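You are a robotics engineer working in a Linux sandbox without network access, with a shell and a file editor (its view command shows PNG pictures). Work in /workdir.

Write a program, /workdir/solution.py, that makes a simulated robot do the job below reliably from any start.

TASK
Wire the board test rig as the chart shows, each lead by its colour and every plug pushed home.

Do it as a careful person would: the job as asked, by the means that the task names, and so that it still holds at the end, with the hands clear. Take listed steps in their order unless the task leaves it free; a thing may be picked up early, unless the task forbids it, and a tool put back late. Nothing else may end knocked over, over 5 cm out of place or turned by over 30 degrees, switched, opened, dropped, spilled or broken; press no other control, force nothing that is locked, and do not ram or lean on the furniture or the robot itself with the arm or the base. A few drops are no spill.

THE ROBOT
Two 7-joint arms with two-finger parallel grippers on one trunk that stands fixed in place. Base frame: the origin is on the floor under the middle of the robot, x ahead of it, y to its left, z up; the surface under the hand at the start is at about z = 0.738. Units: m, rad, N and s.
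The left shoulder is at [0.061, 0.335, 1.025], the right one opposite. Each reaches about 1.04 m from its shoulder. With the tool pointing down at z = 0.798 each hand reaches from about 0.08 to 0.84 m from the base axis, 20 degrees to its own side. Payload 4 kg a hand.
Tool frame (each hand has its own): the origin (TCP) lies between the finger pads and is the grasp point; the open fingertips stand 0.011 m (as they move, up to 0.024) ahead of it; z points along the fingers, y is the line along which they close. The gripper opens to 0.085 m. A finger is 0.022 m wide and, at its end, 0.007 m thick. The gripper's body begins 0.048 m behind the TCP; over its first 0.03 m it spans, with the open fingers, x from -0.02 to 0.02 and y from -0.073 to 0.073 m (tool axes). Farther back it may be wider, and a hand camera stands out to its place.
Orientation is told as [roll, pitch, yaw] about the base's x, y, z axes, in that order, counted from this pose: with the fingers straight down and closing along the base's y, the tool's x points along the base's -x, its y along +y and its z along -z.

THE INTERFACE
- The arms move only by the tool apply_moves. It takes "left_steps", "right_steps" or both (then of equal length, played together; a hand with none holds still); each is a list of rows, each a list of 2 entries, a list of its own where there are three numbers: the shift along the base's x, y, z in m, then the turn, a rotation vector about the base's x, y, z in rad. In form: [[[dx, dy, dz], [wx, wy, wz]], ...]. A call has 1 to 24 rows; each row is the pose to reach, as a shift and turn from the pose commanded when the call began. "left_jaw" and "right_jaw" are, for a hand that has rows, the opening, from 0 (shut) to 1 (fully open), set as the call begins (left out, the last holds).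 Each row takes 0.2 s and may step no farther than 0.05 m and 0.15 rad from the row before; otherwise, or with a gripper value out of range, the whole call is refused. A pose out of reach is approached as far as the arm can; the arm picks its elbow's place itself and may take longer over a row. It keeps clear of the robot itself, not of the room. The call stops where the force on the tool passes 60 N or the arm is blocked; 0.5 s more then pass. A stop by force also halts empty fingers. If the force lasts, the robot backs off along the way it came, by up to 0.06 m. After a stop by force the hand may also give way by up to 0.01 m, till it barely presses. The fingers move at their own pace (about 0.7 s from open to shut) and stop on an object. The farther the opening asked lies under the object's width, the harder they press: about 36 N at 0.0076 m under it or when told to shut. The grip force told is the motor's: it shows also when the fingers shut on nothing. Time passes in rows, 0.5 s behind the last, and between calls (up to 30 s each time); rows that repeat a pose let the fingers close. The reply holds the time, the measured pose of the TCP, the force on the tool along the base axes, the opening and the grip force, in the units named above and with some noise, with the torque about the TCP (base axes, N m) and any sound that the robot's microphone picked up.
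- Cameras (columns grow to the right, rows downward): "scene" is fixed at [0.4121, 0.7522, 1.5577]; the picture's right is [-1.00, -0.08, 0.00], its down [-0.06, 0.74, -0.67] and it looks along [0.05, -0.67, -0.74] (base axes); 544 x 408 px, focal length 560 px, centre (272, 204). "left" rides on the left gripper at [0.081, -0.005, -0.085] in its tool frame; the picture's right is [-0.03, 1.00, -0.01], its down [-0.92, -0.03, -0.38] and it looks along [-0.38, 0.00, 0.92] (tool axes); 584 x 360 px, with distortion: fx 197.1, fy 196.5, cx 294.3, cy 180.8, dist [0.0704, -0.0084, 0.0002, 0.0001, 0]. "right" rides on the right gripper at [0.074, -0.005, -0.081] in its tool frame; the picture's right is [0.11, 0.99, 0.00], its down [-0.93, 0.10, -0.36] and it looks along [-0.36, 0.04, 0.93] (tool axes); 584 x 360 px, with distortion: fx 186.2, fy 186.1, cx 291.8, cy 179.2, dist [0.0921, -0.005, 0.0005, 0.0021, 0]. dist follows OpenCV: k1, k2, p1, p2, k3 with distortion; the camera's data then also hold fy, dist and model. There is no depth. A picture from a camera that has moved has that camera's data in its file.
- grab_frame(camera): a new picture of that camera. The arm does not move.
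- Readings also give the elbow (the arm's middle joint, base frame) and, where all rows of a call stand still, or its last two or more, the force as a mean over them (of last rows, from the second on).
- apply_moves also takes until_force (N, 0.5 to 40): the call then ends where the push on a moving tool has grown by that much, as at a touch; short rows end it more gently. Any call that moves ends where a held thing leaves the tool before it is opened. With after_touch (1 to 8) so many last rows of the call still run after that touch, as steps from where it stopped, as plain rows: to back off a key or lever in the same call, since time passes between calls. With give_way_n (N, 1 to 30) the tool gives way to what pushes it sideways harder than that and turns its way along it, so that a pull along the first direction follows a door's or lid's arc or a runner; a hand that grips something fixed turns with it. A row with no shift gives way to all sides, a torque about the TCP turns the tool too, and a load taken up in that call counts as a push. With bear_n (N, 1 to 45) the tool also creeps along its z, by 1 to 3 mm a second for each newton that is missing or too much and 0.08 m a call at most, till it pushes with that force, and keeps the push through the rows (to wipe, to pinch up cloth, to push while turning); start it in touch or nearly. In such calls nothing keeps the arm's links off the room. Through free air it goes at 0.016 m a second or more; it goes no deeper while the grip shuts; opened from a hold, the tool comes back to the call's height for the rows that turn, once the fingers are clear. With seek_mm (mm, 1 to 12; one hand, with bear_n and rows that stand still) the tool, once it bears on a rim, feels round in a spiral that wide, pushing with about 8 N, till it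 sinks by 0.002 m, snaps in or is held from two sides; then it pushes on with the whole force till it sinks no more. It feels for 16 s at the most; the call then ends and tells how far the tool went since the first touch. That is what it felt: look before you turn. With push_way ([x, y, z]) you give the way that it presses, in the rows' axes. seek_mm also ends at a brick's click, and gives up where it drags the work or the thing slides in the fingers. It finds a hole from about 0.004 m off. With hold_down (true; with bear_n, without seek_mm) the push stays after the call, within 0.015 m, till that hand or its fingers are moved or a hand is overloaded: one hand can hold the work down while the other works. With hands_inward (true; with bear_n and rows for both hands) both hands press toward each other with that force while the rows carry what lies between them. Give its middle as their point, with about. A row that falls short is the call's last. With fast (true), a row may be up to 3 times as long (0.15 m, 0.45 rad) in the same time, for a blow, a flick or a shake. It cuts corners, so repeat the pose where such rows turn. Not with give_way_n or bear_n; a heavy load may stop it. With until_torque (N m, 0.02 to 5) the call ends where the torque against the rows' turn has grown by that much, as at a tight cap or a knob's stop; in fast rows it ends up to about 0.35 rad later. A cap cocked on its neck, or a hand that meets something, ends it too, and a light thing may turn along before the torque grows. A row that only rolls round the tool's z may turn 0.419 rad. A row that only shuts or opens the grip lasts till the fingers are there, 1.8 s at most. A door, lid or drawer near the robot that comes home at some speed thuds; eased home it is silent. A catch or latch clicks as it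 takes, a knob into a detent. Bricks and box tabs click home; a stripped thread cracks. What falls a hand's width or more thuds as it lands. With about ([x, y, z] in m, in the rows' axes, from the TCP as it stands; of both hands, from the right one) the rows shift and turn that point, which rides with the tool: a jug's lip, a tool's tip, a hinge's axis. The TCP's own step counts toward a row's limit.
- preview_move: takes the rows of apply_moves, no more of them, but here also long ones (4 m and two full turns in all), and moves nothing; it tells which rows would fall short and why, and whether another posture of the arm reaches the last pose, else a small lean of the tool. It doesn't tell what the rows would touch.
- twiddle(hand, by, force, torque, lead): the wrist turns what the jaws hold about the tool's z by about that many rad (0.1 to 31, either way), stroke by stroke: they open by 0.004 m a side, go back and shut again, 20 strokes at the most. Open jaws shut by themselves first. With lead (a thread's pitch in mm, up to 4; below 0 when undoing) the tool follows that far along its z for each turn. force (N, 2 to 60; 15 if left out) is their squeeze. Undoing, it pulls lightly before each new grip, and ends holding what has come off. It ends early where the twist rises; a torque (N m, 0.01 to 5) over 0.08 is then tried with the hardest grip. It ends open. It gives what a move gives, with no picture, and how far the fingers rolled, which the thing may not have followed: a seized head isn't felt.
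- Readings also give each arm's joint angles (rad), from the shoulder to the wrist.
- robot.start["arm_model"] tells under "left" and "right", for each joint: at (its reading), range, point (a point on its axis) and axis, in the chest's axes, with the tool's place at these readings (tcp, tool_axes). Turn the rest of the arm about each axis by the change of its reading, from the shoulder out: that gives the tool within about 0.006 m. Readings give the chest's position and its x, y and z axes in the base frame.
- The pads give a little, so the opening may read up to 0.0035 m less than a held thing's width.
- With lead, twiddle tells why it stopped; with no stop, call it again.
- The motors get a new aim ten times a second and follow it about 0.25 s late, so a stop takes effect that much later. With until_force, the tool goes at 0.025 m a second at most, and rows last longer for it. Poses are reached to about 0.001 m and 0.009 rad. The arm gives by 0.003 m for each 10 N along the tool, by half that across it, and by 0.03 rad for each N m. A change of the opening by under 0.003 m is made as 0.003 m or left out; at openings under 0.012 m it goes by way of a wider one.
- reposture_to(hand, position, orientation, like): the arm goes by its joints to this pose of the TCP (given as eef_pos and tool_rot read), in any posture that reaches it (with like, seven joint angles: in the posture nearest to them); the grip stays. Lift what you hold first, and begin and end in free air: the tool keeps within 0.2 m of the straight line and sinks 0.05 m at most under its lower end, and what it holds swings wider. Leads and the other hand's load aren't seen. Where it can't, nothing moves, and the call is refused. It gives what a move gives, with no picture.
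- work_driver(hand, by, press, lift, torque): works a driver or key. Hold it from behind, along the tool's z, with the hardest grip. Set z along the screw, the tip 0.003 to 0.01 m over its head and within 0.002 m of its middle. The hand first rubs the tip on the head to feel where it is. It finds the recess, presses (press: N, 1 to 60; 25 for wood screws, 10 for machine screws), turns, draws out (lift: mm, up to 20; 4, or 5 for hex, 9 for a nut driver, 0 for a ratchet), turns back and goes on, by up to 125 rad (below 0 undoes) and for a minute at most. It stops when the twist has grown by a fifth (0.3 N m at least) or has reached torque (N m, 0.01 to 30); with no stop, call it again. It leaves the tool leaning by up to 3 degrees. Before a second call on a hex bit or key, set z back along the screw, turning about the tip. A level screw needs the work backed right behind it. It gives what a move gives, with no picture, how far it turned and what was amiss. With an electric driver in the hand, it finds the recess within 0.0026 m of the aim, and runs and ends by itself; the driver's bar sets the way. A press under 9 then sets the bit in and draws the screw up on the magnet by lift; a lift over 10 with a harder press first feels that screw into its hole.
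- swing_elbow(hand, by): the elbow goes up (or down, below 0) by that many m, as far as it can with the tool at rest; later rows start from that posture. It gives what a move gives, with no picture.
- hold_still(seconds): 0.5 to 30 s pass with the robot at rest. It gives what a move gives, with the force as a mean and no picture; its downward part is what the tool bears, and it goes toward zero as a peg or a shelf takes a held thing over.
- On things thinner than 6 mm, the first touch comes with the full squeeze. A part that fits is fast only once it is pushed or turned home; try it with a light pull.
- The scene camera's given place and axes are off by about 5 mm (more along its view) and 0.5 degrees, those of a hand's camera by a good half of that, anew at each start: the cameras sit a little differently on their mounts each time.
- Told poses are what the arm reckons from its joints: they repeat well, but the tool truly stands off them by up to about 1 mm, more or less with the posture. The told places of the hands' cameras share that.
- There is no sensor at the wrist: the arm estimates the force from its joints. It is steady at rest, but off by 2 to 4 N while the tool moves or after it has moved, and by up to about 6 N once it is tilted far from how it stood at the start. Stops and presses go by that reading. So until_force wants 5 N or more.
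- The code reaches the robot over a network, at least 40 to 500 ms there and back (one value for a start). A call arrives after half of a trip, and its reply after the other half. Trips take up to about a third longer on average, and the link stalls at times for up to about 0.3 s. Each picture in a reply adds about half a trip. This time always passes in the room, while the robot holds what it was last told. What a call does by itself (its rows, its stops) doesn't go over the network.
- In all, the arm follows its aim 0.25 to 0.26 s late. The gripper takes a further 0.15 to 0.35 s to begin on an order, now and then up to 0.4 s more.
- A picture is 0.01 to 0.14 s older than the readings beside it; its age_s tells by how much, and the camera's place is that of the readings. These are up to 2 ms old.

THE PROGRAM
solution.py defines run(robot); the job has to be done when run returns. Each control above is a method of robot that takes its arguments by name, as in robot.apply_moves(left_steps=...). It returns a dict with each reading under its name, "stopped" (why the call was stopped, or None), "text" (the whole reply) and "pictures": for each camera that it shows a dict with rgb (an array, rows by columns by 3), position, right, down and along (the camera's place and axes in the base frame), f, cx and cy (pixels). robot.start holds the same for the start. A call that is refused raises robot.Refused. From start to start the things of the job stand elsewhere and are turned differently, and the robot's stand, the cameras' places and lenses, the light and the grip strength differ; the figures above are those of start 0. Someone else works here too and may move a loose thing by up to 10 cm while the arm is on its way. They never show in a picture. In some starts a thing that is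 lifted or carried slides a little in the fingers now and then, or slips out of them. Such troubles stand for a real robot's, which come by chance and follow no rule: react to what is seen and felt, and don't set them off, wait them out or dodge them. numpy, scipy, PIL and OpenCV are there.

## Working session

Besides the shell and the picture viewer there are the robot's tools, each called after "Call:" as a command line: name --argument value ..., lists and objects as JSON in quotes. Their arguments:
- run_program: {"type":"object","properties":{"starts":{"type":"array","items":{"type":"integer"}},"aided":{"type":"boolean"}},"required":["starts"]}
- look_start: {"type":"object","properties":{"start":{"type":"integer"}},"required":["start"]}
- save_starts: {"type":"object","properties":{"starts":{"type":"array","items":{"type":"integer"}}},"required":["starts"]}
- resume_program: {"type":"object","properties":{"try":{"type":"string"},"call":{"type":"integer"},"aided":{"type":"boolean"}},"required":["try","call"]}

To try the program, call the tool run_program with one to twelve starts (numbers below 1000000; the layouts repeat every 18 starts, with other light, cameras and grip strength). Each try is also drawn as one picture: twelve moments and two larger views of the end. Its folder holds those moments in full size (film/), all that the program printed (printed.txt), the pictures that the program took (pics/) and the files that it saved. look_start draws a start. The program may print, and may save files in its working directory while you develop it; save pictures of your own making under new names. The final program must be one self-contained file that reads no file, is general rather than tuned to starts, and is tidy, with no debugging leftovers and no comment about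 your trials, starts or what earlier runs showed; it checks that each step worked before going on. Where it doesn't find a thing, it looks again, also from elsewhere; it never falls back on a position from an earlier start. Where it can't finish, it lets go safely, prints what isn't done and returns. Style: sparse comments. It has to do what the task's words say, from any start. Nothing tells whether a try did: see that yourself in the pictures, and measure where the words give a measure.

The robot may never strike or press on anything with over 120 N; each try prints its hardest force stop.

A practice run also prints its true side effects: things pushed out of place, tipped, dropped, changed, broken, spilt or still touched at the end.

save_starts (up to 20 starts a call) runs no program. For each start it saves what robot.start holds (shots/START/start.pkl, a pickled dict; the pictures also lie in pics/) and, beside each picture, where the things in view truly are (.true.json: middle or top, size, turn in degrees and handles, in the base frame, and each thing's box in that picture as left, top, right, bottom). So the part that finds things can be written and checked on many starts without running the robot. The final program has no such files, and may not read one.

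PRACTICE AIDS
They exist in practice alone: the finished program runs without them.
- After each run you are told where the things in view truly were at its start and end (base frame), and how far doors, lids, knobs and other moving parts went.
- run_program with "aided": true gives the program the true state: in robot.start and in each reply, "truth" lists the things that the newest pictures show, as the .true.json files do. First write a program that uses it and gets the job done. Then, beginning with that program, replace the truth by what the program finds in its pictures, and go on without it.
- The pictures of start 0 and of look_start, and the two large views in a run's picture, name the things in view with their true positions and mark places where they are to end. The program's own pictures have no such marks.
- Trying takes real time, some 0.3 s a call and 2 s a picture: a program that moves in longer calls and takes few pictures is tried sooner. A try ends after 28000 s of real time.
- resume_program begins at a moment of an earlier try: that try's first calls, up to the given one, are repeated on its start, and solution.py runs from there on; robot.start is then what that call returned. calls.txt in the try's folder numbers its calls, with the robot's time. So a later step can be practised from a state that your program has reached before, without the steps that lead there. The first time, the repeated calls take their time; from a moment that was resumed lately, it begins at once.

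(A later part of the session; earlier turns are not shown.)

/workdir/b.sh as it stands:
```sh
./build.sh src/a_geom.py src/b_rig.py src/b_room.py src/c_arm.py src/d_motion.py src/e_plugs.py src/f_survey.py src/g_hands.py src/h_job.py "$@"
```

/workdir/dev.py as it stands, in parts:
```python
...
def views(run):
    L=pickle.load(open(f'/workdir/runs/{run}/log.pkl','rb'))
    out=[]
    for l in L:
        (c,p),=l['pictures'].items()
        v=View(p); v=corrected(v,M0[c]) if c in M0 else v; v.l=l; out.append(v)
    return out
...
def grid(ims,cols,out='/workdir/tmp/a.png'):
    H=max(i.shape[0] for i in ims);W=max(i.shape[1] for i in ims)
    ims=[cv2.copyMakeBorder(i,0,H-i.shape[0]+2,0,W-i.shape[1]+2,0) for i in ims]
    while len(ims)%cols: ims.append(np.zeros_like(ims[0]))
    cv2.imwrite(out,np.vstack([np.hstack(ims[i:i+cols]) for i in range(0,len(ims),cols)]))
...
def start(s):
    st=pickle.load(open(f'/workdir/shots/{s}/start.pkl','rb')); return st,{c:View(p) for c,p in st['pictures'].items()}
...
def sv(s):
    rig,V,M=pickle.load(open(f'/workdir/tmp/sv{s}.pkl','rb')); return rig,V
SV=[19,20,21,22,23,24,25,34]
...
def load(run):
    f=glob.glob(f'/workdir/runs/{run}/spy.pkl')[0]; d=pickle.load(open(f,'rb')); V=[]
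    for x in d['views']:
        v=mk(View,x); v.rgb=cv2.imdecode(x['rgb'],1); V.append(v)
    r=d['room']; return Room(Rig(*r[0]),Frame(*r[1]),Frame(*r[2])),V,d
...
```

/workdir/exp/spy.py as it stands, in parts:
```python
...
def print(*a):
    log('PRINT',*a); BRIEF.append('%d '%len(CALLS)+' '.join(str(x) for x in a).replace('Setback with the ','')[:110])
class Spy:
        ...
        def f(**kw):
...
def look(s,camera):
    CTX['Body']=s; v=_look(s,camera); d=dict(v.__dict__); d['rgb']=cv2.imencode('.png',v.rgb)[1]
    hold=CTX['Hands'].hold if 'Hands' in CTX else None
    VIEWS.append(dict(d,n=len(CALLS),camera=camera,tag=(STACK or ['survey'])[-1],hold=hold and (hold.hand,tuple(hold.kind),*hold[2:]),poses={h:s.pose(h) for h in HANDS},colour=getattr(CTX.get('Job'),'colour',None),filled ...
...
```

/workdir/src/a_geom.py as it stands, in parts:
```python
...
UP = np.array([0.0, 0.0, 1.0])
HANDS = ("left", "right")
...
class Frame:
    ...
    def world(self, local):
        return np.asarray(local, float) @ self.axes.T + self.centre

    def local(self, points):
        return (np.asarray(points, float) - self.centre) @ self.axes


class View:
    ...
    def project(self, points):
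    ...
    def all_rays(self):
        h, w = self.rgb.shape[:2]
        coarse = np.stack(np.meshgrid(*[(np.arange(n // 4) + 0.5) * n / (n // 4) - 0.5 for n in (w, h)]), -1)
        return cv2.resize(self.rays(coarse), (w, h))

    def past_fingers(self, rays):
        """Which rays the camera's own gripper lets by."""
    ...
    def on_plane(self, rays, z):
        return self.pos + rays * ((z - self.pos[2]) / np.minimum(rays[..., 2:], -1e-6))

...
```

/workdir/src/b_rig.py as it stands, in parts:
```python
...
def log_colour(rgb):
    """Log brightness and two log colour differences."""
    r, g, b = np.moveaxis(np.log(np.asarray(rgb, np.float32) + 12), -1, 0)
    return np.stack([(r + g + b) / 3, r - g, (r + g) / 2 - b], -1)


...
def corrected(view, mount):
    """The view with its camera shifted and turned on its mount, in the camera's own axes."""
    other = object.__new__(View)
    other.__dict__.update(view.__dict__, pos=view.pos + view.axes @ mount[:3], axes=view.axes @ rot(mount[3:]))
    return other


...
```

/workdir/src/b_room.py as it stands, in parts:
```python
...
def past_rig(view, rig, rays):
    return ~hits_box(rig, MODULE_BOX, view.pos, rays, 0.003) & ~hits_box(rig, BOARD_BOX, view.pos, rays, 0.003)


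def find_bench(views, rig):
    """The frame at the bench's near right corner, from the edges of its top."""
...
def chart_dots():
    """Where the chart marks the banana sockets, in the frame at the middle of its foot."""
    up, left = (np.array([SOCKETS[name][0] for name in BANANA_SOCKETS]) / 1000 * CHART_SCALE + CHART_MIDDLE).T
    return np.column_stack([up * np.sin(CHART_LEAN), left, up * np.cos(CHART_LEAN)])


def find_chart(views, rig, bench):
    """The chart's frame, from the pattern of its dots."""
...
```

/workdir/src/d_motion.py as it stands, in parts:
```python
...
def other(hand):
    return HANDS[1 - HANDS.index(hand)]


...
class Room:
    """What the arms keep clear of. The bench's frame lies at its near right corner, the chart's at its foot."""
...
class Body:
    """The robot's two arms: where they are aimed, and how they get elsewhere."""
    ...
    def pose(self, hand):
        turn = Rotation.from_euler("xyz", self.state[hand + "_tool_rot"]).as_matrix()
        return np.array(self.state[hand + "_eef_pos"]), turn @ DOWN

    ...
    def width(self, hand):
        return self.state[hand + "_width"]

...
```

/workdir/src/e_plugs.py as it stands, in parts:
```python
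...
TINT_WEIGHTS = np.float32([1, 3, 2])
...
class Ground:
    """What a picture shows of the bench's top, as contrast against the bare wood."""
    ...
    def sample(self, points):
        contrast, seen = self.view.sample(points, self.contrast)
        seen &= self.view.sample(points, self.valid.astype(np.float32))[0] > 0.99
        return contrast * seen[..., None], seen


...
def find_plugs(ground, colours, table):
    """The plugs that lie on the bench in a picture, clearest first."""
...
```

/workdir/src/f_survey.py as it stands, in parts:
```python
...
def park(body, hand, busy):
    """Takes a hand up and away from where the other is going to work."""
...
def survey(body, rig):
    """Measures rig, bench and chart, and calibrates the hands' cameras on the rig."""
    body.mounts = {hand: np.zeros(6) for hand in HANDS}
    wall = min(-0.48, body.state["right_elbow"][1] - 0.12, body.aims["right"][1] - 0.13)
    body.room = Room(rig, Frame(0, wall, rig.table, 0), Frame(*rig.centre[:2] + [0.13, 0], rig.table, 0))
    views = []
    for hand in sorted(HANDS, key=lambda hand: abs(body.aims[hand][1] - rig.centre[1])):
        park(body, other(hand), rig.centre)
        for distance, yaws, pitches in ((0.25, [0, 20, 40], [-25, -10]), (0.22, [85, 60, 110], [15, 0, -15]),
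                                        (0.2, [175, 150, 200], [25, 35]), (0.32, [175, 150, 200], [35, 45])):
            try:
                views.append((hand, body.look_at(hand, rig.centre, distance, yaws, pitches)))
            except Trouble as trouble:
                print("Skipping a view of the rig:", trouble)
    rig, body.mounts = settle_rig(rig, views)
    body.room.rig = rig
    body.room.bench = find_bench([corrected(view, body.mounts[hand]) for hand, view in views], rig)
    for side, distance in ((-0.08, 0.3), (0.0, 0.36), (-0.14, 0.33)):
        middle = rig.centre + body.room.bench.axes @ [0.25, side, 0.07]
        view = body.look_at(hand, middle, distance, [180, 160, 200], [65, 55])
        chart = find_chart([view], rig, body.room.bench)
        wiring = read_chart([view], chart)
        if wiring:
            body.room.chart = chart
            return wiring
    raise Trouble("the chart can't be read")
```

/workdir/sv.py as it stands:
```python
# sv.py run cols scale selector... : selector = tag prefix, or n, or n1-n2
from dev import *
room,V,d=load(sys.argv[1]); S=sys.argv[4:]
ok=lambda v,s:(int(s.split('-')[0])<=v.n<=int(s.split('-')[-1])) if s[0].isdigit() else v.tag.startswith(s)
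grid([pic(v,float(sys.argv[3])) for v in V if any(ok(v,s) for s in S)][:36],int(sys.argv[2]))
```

View /workdir/tmp/a.png

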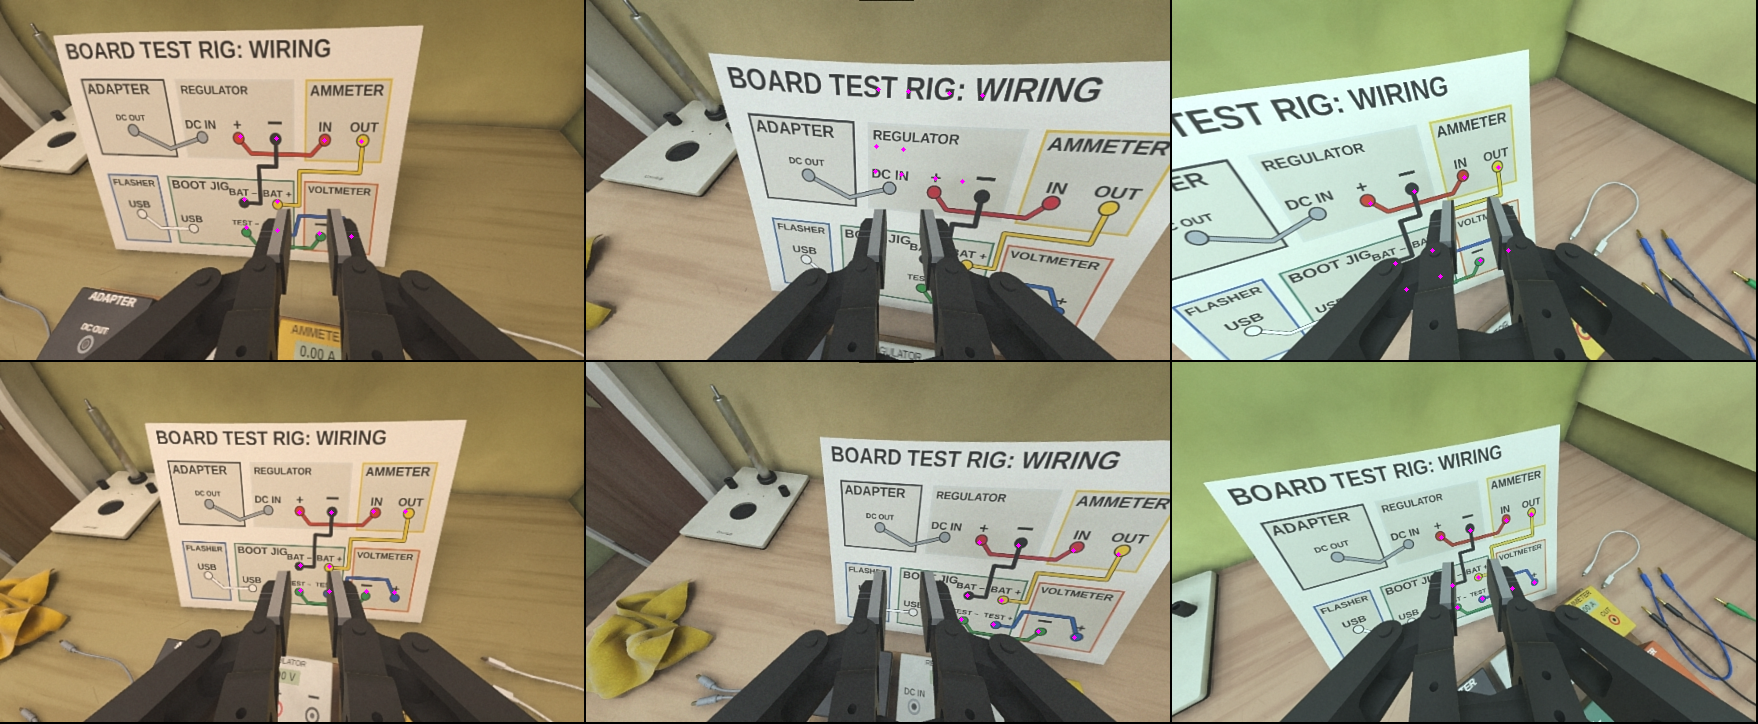

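```bash
cd /workdir && python3 - <<'E'
p='src/f_survey.py'; t=open(p).read()
t=t.replace('''    views = []
    for hand in sorted''','''    views, around = [], [body.look(camera) for camera in ("scene", *HANDS)]
    for hand in sorted''')
t=t.replace('''        park(body, other(hand), rig.centre)
''','''        park(body, other(hand), rig.centre)
        around.append(body.look(other(hand)))
''')
t=t.replace("find_bench([corrected(view, body.mounts[hand]) for hand, view in views], rig)","find_bench(around + [view for _, view in views[3::4]], rig)")
t=t.replace("for side, distance in ((-0.08, 0.3), (0.0, 0.36), (-0.14, 0.33)):","for ahead, side, distance in ((0.15, -0.05, 0.27), (0.1, 0, 0.3), (0.18, -0.1, 0.33), (0.05, -0.05, 0.25)):").replace("@ [0.25, side, 0.07]","@ [ahead, side, -0.03]").replace("[65, 55])","[60, 50])")
open(p,'w').write(t)
E
cat > t9.py <<'E'
from dev import *
R=pickle.load(open('rooms.pkl','rb'))
for s in (0,19,21,23):
    room,V,d=load(f'021_start{s}'); st,S=start(s); b=Body(None,st)
    for h in HANDS: S[h].tool,S[h].width=b.pose(h),b.width(h)
    for vs in (list(S.values()),list(S.values())+V[3:8:4],list(S.values())+V[2:8:4],list(S.values())+V[:8]):
        be=find_bench(vs,room.rig); print(s,be.local(room.rig.centre),round(np.degrees(be.yaw)),R[s][1].local(R[s][0].centre),round(np.degrees(R[s][1].yaw)))
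E
python3 t9.py; bash b.sh exp/spy.py
```

```text
0 [0.199 0.642 0.05 ] -13 [0.204 0.63  0.05 ] -13
0 [0.205 0.63  0.05 ] -13 [0.204 0.63  0.05 ] -13
0 [0.199 0.642 0.05 ] -13 [0.204 0.63  0.05 ] -13
0 [0.205 0.642 0.05 ] -13 [0.204 0.63  0.05 ] -13
19 [0.235 0.618 0.05 ] -8 [0.234 0.624 0.05 ] -8
19 [0.235 0.618 0.05 ] -8 [0.234 0.624 0.05 ] -8
19 [0.235 0.618 0.05 ] -8 [0.234 0.624 0.05 ] -8
19 [0.235 0.618 0.05 ] -8 [0.234 0.624 0.05 ] -8
21 [0.283 0.63  0.05 ] -11 [0.282 0.648 0.05 ] -10
21 [0.283 0.63  0.05 ] -11 [0.282 0.648 0.05 ] -10
21 [0.283 0.63  0.05 ] -11 [0.282 0.648 0.05 ] -10
21 [0.283 0.618 0.05 ] -11 [0.282 0.648 0.05 ] -10
23 [0.241 0.594 0.05 ] 7 [0.234 0.594 0.05 ] 6
23 [0.241 0.594 0.05 ] 7 [0.234 0.594 0.05 ] 6
23 [0.241 0.594 0.05 ] 7 [0.234 0.594 0.05 ] 6
23 [0.241 0.594 0.05 ] 7 [0.234 0.594 0.05 ] 6
```

Call:
run_program --starts '[0,23]' --aided true

```text
start 0: the program ran to its end; ended at 511 s after 234 calls; force stops 0; side effects: test rig is still touched; rig grey lead a is still touched; rig grey lead is still touched; picture: runs/022_start0/film.png
truly, at the start (base frame, m): grey test lead middle [0.74, 0.143, 0.74]; grey barrel plug middle [0.714, 0.243, 0.743], turned 8.0 degrees; grey barrel plug middle [0.756, 0.246, 0.743], turned -24.0 degrees; red test lead middle [0.442, 0.235, 0.74]; red banana plug middle [0.465, 0.342, 0.743], turned -21.0 degrees; red banana plug middle [0.503, 0.327, 0.743], turned 159.0 degrees; yellow test lead middle [0.542, 0.289, 0.74]; yellow banana plug middle [0.638, 0.359, 0.743], turned 102.0 degrees; yellow banana plug middle [0.631, 0.317, 0.742], turned -90.0 degrees; black test lead middle [0.407, -0.288, 0.74]; black banana plug middle [0.517, -0.289, 0.743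], turned -104.0 degrees; black banana plug middle [0.506, -0.328, 0.743], turned 76.0 degrees; blue test lead middle [0.412, -0.465, 0.744]; blue banana plug middle [0.486, -0.409, 0.743], turned -60.0 degrees; blue banana plug middle [0.541, -0.472, 0.743], turned 140.0 degrees; green test lead middle [0.319, -0.481, 0.74]
truly, at the end (base frame, m): grey test lead middle [0.585, 0.148, 0.81]; grey barrel plug middle [0.607, 0.123, 0.793], turned 60.0 degrees; grey barrel plug middle [0.65, 0.188, 0.744], turned 92.0 degrees; red test lead middle [0.442, 0.235, 0.741]; red banana plug middle [0.466, 0.342, 0.743], turned -21.0 degrees; red banana plug middle [0.503, 0.327, 0.743], turned 159.0 degrees; yellow test lead middle [0.542, 0.289, 0.74]; yellow banana plug middle [0.638, 0.359, 0.743], turned 102.0 degrees; yellow banana plug middle [0.631, 0.317, 0.742], turned -90.0 degrees; white test lead middle [0.44, 0.16, 0.779]; white wide plug middle [0.561, 0.196, 0.742], turned -94.0 degrees; white slim plug middle [0.464, 0.078, 0.796], turned 85.0 degrees; board test rig middle [0.534, 0.002, 0.763], turned -96.0 degrees; wiring chart middle [0.834, -0.065, 0.87], turned -103.0 degrees; screen cloth middle [0.777, 0.444, 0.759], its own corners [[0.879, 0.429, 0.744], [0.846, 0.456, 0.739], [0.709, 0.529, 0.738], [0.767, 0.34, 0.745]], 24% lying open
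115 white lead: the left hand doesn't hold the plug as it should.
129 white lead: the left hand doesn't hold the plug as it should.
143 white lead: the left hand doesn't hold the plug as it should.
157 white lead: the left hand doesn't hold the plug as it should.
171 white lead: the left hand doesn't hold the plug as it should.
185 white lead: the left hand doesn't hold the plug as it should.
199 white lead: the left hand doesn't hold the plug as it should.
**{hand + "_steps": steps}, **options))
              ~~~~~~~~~~~~~~~~~~~~~~^^^^^^^^^^^^^^^^^^^^^^^^^^^^^^^^^^^^^^^
  File "solution.py", line 1378, in f
    if CTX.get('clock',0)>TIME_LIMIT: raise SystemError('time')
                                      ^^^^^^^^^^^^^^^^^^^^^^^^^
SystemError: time
 
9 setbacks, 511 s sim, 768 s real

start 23: the program ran to its end; ended at 72 s after 34 calls; force stops 0; side effects: none; picture: runs/022_start23/film.png
truly, at the start (base frame, m): grey test lead middle [0.432, 0.35, 0.742]; grey barrel plug middle [0.413, 0.421, 0.743], turned -153.0 degrees; grey barrel plug middle [0.536, 0.435, 0.743], turned 128.0 degrees; red test lead middle [0.353, 0.286, 0.741]; red banana plug middle [0.312, 0.385, 0.743], turned 3.0 degrees; red banana plug middle [0.335, 0.39, 0.743], turned -163.0 degrees; yellow test lead middle [0.434, 0.246, 0.741]; yellow banana plug middle [0.376, 0.339, 0.747], turned -173.0 degrees; yellow banana plug middle [0.41, 0.354, 0.744], turned -96.0 degrees; black test lead middle [0.451, -0.221, 0.741]; black banana plug middle [0.554, -0.181, 0.743], turned -97.0 degrees; black banana plug middle [0.558, -0.221, 0.743], turned 97.0 degrees; blue test lead middle [0.512, -0.213, 0.741]; blue banana plug middle [0.619, -0.237, 0.743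], turned -114.0 degrees; blue banana plug middle [0.602, -0.274, 0.743], turned 67.0 degrees; green test lead middle [0.383, -0.365, 0.741]
truly, at the end (base frame, m): grey test lead middle [0.432, 0.35, 0.742]; grey barrel plug middle [0.413, 0.421, 0.743], turned -153.0 degrees; grey barrel plug middle [0.536, 0.435, 0.743], turned 128.0 degrees; red test lead middle [0.353, 0.286, 0.741]; red banana plug middle [0.312, 0.385, 0.743], turned 3.0 degrees; red banana plug middle [0.335, 0.39, 0.743], turned -163.0 degrees; yellow test lead middle [0.434, 0.246, 0.741]; yellow banana plug middle [0.376, 0.339, 0.747], turned -173.0 degrees; yellow banana plug middle [0.41, 0.354, 0.744], turned -96.0 degrees; black test lead middle [0.451, -0.221, 0.741]; black banana plug middle [0.554, -0.181, 0.743], turned -97.0 degrees; black banana plug middle [0.558, -0.221, 0.743], turned 97.0 degrees; blue test lead middle [0.512, -0.213, 0.741]; blue banana plug middle [0.619, -0.237, 0.743], turned -114.0 degrees; blue banana plug middle [0.602, -0.274, 0.743], turned 67.0 degrees; green test lead middle [0.383, -0.365, 0.741]
^
  File "solution.py", line 1362, in run
    job = Job(body, survey(body, sight_rig(body, robot.start)))
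                    ~~~~~~^^^^^^^^^^^^^^^^^^^^^^^^^^^^^^^^^^^^
  File "solution.py", line 998, in survey
    raise Trouble("the chart can't be read")
<run_path>.Trouble: the chart can't be read
 
0 setbacks, 72 s sim, 70 s real
```

```bash
cd /workdir && head -64 runs/022_start0/log.txt | cut -c1-220; tail -32 runs/022_start0/log.txt | head -8 | cut -c1-220; python3 sv.py 022_start0 4 0.8 20-130
```

```text
27 49s begin_lead
33 70s  take grey/barrel10 [0.7542 0.2414 0.7433] hd67 s0.88 
39 86s   pick left grey/barrel10 [0.7537 0.2411 0.7433] hd68 s0.88 0.024 
42 92s   ['pick'] left [0.7596 0.2556 0.7624] F [1.  0.3 0.8] w 0.0095 
43 94s   ['pick'] left [0.7433 0.2589 0.8494] F [0.9 1.  0.9] w 0.0  stopped in row 5 (left hand): the held thing left the tool; the commanded pose is now the measured one
43 94s PRINT Setback with the grey lead: the left hand didn't get there: stopped in row 5 (left hand): the held thing left the tool; the commanded pose is now the measured one.
43 94s recover
50 104s begin_lead
55 121s  take white/slim6 [ 0.6127 -0.3715  0.7443] hd58 s0.90 
58 134s   pick right white/slim6 [ 0.6126 -0.3709  0.7443] hd59 s0.87 0.0205 
61 141s   ['pick'] right [ 0.6198 -0.3595  0.7634] F [-0.3  1.8  3.2] w 0.0068 
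62 146s  hand_over JIG USB [0.0424 0.0424 0.    ] [0.6478 0.2618 0.7383]
67 161s   ['hand_over'] left [ 0.4176 -0.194   1.2048] F [-0.3  2.   0.1] w 0.0068 
70 167s  lay_out 
72 172s  insert JIG USB [0.0424 0.0424 0.    ]
75 178s   push_home [0.4641 0.0782 0.8225 1.4641 0.    ]
76 196s   ['push_home'] left [0.4644 0.0777 0.8269] F [1.3 4.8 8.4] w 0.0072 {'bear_n': 30, 'seek_mm': 4} the left tool went since the first touch: [0.0003, 0.0003, -0.0012]
77 198s   ['push_home'] left [0.4639 0.0773 0.8217] F [-2.3  4.9 34.7] w 0.0068 {'bear_n': 40} heard: snap
78 200s   ['begin_lead'] left [0.4646 0.0768 0.8117] F [ 1.4 -0.4 16.2] w 0.0193 
79 202s finish_lead
82 209s  take white/slim6 [0.7142 0.2393 0.7443] hd98 s0.80 [0.4639 0.0779 0.7883]
84 213s   pick left white/wide8 [0.7145 0.2386 0.7463] hd98 s0.86 0.0225 [0.4639 0.0779 0.7883]
87 219s   ['pick'] left [0.7126 0.2532 0.762 ] F [1.1 0.7 0.7] w 0.0095 
88 222s  hand_over FLASHER USB [-0.0936  0.0351  0.    ]
93 235s   ['hand_over'] right [0.5884 0.1473 0.9737] F [ 0.6 -1.9  0.6] w 0.0101 
96 238s PRINT Setback with the white lead: the right hand doesn't hold the plug as it should.
96 238s recover
97 242s  put_down 
107 258s finish_lead
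109 262s  take white/wide8 [0.6503 0.247  0.7463] hd95 s0.85 [0.4639 0.0779 0.7883]
111 266s   pick left white/wide8 [0.65   0.2478 0.7463] hd96 s0.85 0.0225 [0.4639 0.0779 0.7883]
114 272s   ['pick'] left [0.6484 0.2636 0.7625] F [1.2 1.4 0.2] w 0.0101 
115 272s PRINT Setback with the white lead: the left hand doesn't hold the plug as it should.
115 272s recover
121 282s finish_lead
123 285s  take white/wide8 [0.6499 0.2475 0.7463] hd94 s0.82 [0.4639 0.0779 0.7883]
125 289s   pick left white/wide8 [0.65   0.2479 0.7463] hd97 s0.85 0.0225 [0.4639 0.0779 0.7883]
128 295s   ['pick'] left [0.6484 0.2624 0.7624] F [2.3 0.9 2. ] w 0.0101 
129 295s PRINT Setback with the white lead: the left hand doesn't hold the plug as it should.
129 295s recover
135 304s finish_lead
137 307s  take white/wide8 [0.6499 0.2473 0.7463] hd95 s0.84 [0.4639 0.0779 0.7883]
139 312s   pick left white/wide8 [0.6497 0.248  0.7463] hd97 s0.85 0.0225 [0.4639 0.0779 0.7883]
142 318s   ['pick'] left [0.6481 0.2619 0.7631] F [1.2 0.7 0. ] w 0.0101 
143 318s PRINT Setback with the white lead: the left hand doesn't hold the plug as it should.
143 318s recover
149 327s finish_lead
151 330s  take white/wide8 [0.6498 0.2468 0.7463] hd96 s0.85 [0.4639 0.0779 0.7883]
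153 334s   pick left white/wide8 [0.6499 0.2474 0.7463] hd97 s0.85 0.0225 [0.4639 0.0779 0.7883]
156 341s   ['pick'] left [0.6486 0.2619 0.7629] F [ 1.5 -0.4  1.2] w 0.0101 
157 341s PRINT Setback with the white lead: the left hand doesn't hold the plug as it should.
157 341s recover
163 349s finish_lead
165 352s  take white/wide8 [0.65   0.2474 0.7463] hd94 s0.83 [0.4639 0.0779 0.7883]
167 356s   pick left white/wide8 [0.6503 0.2476 0.7463] hd96 s0.85 0.0225 [0.4639 0.0779 0.7883]
170 363s   ['pick'] left [0.6485 0.2624 0.7621] F [1.7 0.3 1.9] w 0.0101 
171 363s PRINT Setback with the white lead: the left hand doesn't hold the plug as it should.
171 363s recover
177 371s finish_lead
179 374s  take white/wide8 [0.6499 0.2467 0.7463] hd95 s0.85 [0.4639 0.0779 0.7883]
181 378s   pick left white/wide8 [0.6499 0.2474 0.7463] hd97 s0.85 0.0225 [0.4639 0.0779 0.7883]
184 385s   ['pick'] left [0.6493 0.2624 0.7627] F [0.5 1.1 0.3] w 0.0101 
185 385s PRINT Setback with the white lead: the left hand doesn't hold the plug as it should.
185 385s recover
  File "solution.py", line 1363, in run
    job.work()
    ~~~~~~~~^^
  File "solution.py", line 1353, in work
    self.begin_lead()
    ~~~~~~~~~~~~~~~^^
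  File "solution.py", line 1397, in g
    try: return f(s,*a,**k)
```

View /workdir/tmp/a.png

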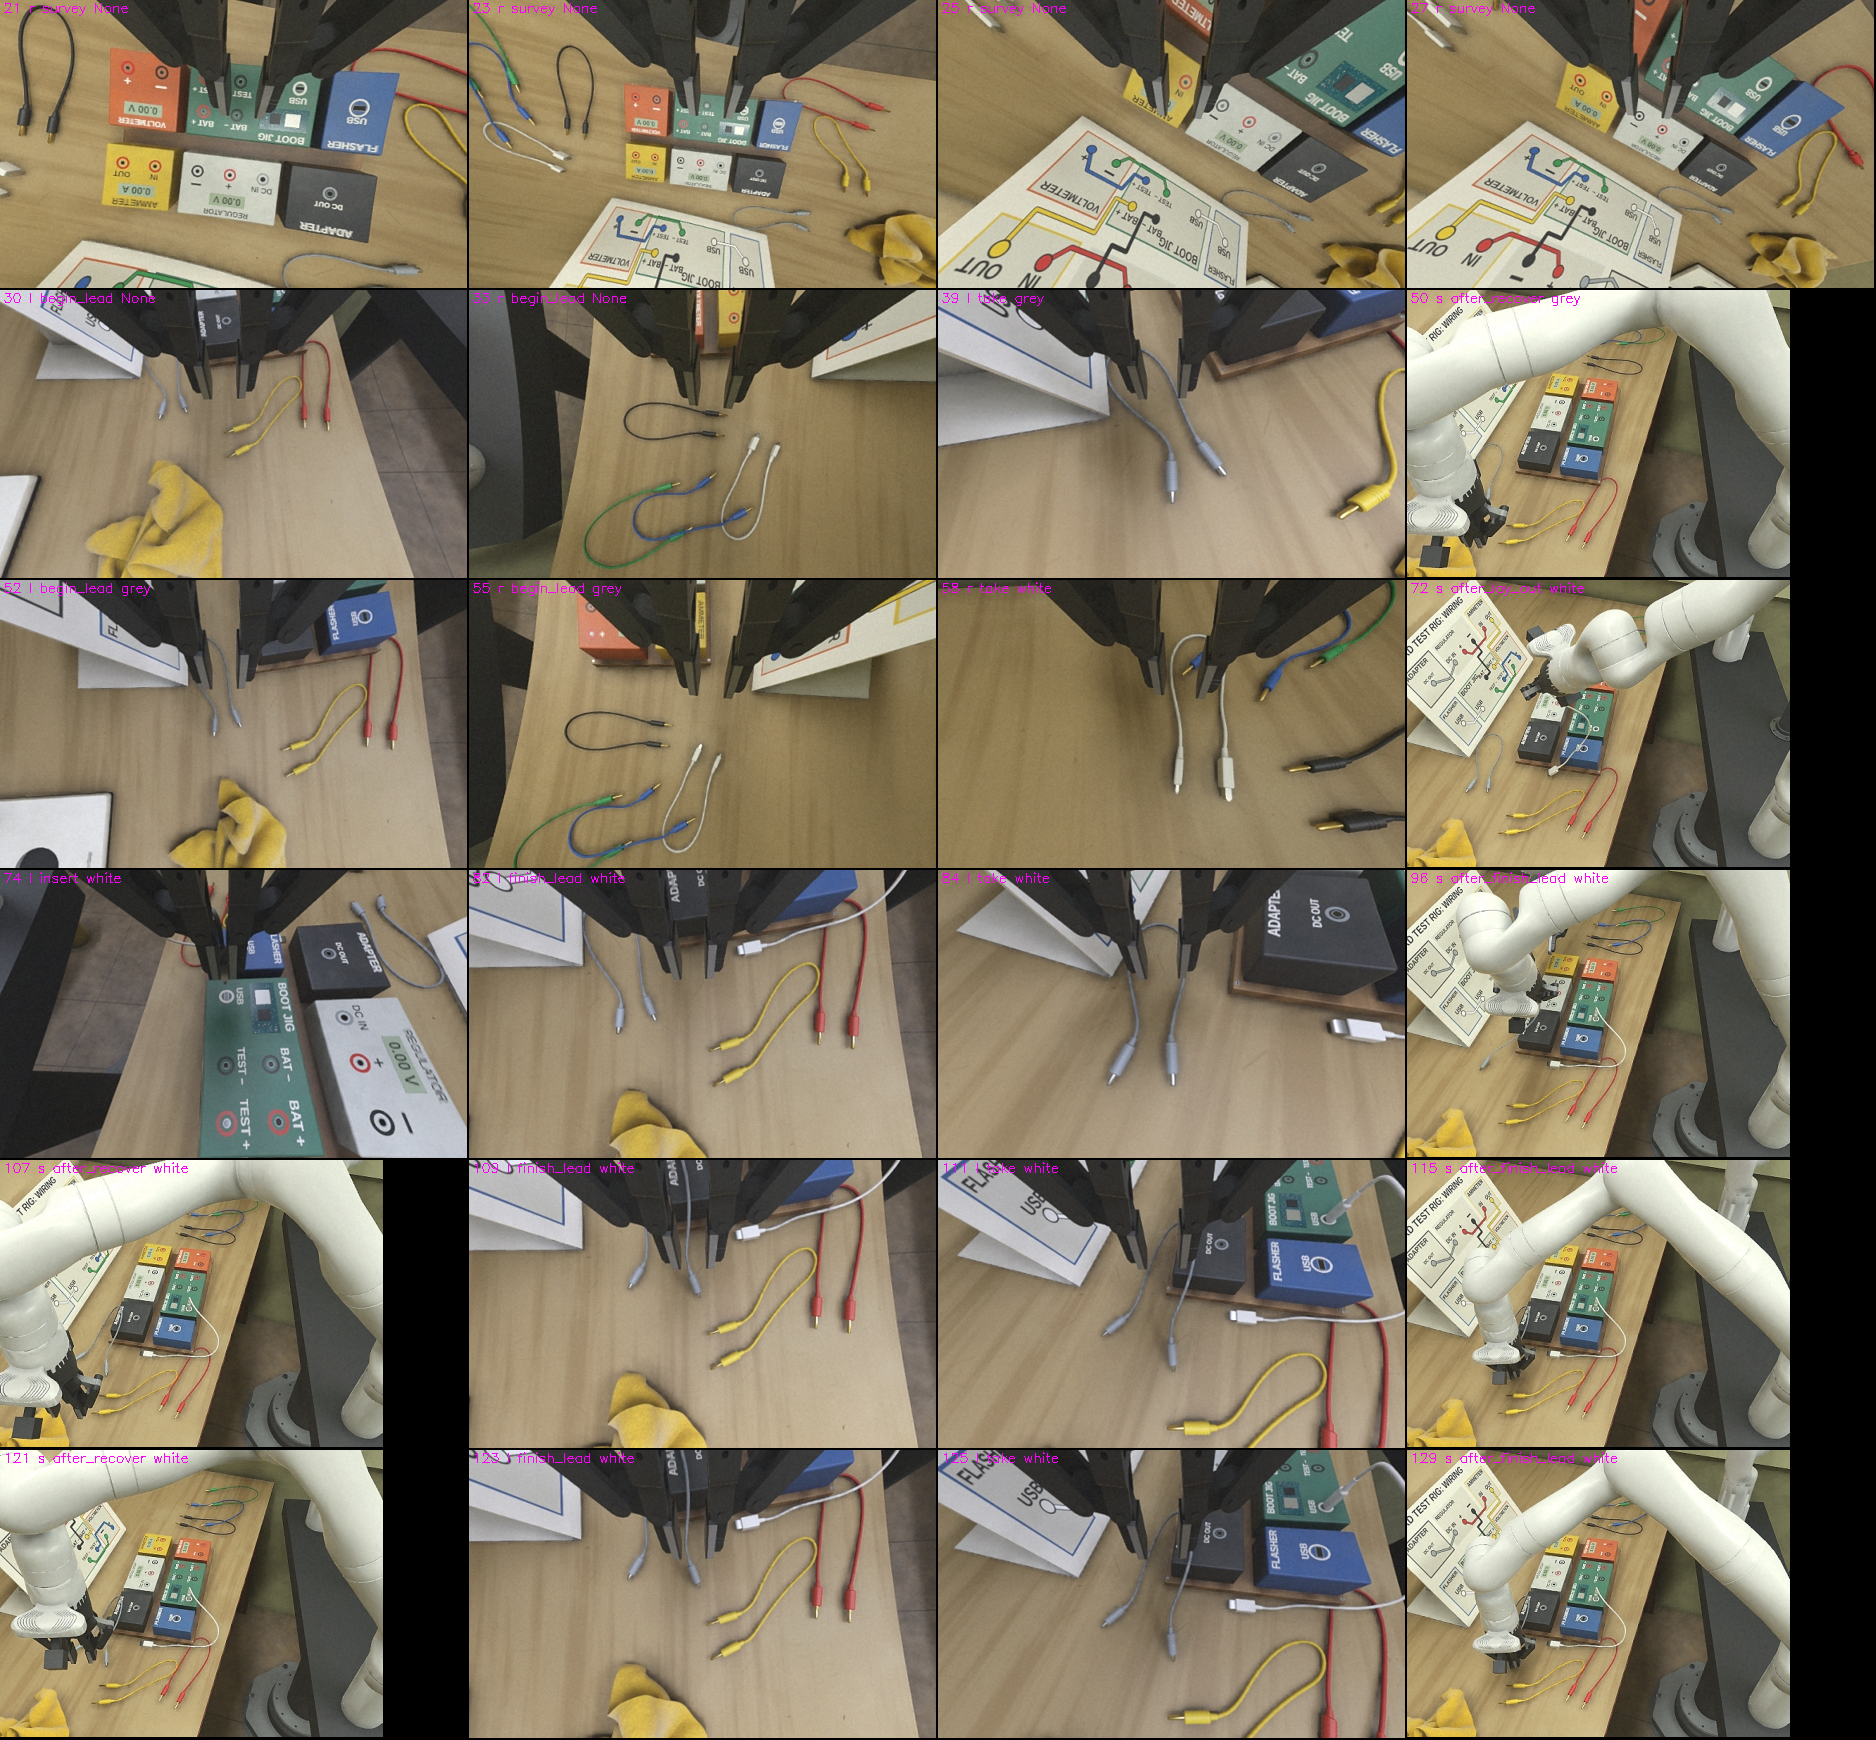

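```bash
cd /workdir && cat > t9.py <<'E'
from dev import *
ims=[]
room,V,d=load('022_start23')
for v in V[-4:]:
    ch=find_chart([v],room.rig,room.bench); print(room.bench.local(ch.centre),np.degrees(ch.yaw-room.bench.yaw),room.bench.local(room.rig.centre))
    im=v.rgb[...,::-1].copy(); im[~v.past_fingers(v.all_rays())]//=2
    for p in v.project(ch.world(chart_dots())): cv2.circle(im,tuple(p.round().astype(int)),1,(255,0,255),-1)
    ims.append(im)
grid(ims,2)
def tint(g,p):
    a,b=np.mgrid[-8:9,-2:3]*0.001
    c=p.centre+UP*p.kind.height*0.4
    return np.median(g.sample(c+a[...,None]*p.axis+b[...,None]*np.cross(UP,p.axis))[0],(0,1))/TINT_WEIGHTS
def ref(v,rig):
    rays=v.all_rays(); clear=v.past_fingers(rays); x,y,_=np.abs(rig.local(v.on_plane(rays,rig.table))).transpose(2,0,1)
    wood=np.median(v.rgb[clear&past_rig(v,rig,rays)&(x<.14)&(y<.4)&(y>.2)],0)
    x,y,_=rig.local(v.on_plane(rays,rig.top)).transpose(2,0,1)
    reg=np.percentile(v.rgb[clear&(x>.02)&(x<.1)&(y>-.07)&(y<.06)],70,axis=0)
    return log_colour(reg)-log_colour(wood)
for s in SV+['022_start0']:
    if s in SV: rig,V=sv(s); room=Room(rig,rig.bench,rig.chart); O=[V[i] for i in(0,1,5,9)]; C=[V[4],V[8]]
    else: room,V,d=load(s); rig=room.rig; O=[v for v in V if v.n in(30,33,39,58,82,84,111)]; C=[v for v in V if v.n in (21,23)]
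    out=[]
    for v in O:
        g=Ground(v,room)
        out+=['%s%s %.2f(%.2f)'%('L' if rig.local(p.centre)[1]>0 else 'R',p.colour[0],tint(g,p)[0],p.score) for p in find_plugs(g,['grey','white'],rig.table)[:3] if p.score>0.7]
    print(s,[ref(v,rig).round(2) for v in C],' '.join(out))
E
python3 t9.py
```

```text
[0.4118 0.6712 0.    ] -12.556563656387615 [0.241 0.594 0.05 ]
[0.4069 0.6674 0.    ] -11.885190112944372 [0.241 0.594 0.05 ]
[0.4089 0.6629 0.    ] -11.928013409608685 [0.241 0.594 0.05 ]
[0.4139 0.67   0.    ] -12.148028568182406 [0.241 0.594 0.05 ]
19 [array([ 0.46, -0.08, -0.32], dtype=float32), array([ 0.48, -0.07, -0.29], dtype=float32)] Lg 0.17(0.91) Lg 0.12(0.89) Rw 0.51(0.87) Rw 0.52(0.86) Lg 0.20(0.91) Lg 0.19(0.89) Rw 0.50(0.90) Rw 0.47(0.89)
20 [array([ 0.27, -0.05, -0.38], dtype=float32), array([ 0.28, -0.04, -0.35], dtype=float32)] Lg 0.15(0.87) Lg 0.10(0.87) Rw 0.35(0.84) Rw 0.35(0.78) Lg 0.10(0.87) Lg 0.11(0.87) Rw 0.33(0.81) Rw 0.39(0.81)
21 [array([ 0.21, -0.15, -0.23], dtype=float32), array([ 0.25, -0.14, -0.26], dtype=float32)] Lg 0.04(0.88) Lg 0.09(0.83) Rw 0.35(0.83) Rw 0.29(0.75) Lg 0.10(0.86) Lg 0.07(0.85) Rw 0.40(0.81)
22 [array([ 0.44, -0.1 , -0.45], dtype=float32), array([ 0.45, -0.11, -0.42], dtype=float32)] Lg 0.21(0.86) Lg 0.22(0.86) Lg 0.05(0.75) Rw 0.52(0.83) Rw 0.56(0.83) Lg 0.24(0.90) Lg 0.20(0.89) Rw 0.48(0.88) Rw 0.54(0.86)
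23 [array([ 0.33, -0.19, -0.2 ], dtype=float32), array([ 0.34, -0.2 , -0.22], dtype=float32)] Lg 0.01(0.82) Lg 0.02(0.81) Lg 0.01(0.80) Lg -0.01(0.79) Rw 0.37(0.75)
24 [array([ 0.3 , -0.05, -0.31], dtype=float32), array([ 0.34, -0.05, -0.33], dtype=float32)] Lg 0.17(0.85) Lg 0.07(0.77) Rw 0.42(0.83) Rw 0.33(0.76) Lg 0.09(0.82) Lg 0.11(0.77) Rw 0.34(0.82) Rw 0.29(0.82)
25 [array([ 0.37, -0.19, -0.28], dtype=float32), array([ 0.34, -0.24, -0.33], dtype=float32)] Lg 0.11(0.79) Lg 0.15(0.79) Rg 0.37(0.75) Lg 0.14(0.83) Lg 0.17(0.82) Rg 0.37(0.78) Rg 0.39(0.77)
34 [array([ 0.44, -0.15, -0.25], dtype=float32), array([ 0.5 , -0.12, -0.21], dtype=float32)] Lg 0.29(0.86) Lg 0.31(0.83) Lg 0.26(0.84) Lg 0.24(0.84)
022_start0 [array([ 0.4 , -0.14, -0.32], dtype=float32), array([ 0.41, -0.14, -0.32], dtype=float32)] Lg 0.20(0.88) Lg 0.15(0.86) Rw 0.52(0.90) Rw 0.53(0.89) Lg 0.23(0.89) Lg 0.31(0.88) Rw 0.60(0.87) Rw 0.52(0.78) Lg 0.21(0.90) Lg 0.25(0.90) Lg 0.27(0.90) Lg 0.37(0.87) Lw 0.61(0.77) Lg 0.26(0.91) Lg 0.24(0.91) Lw 0.56(0.87)
```

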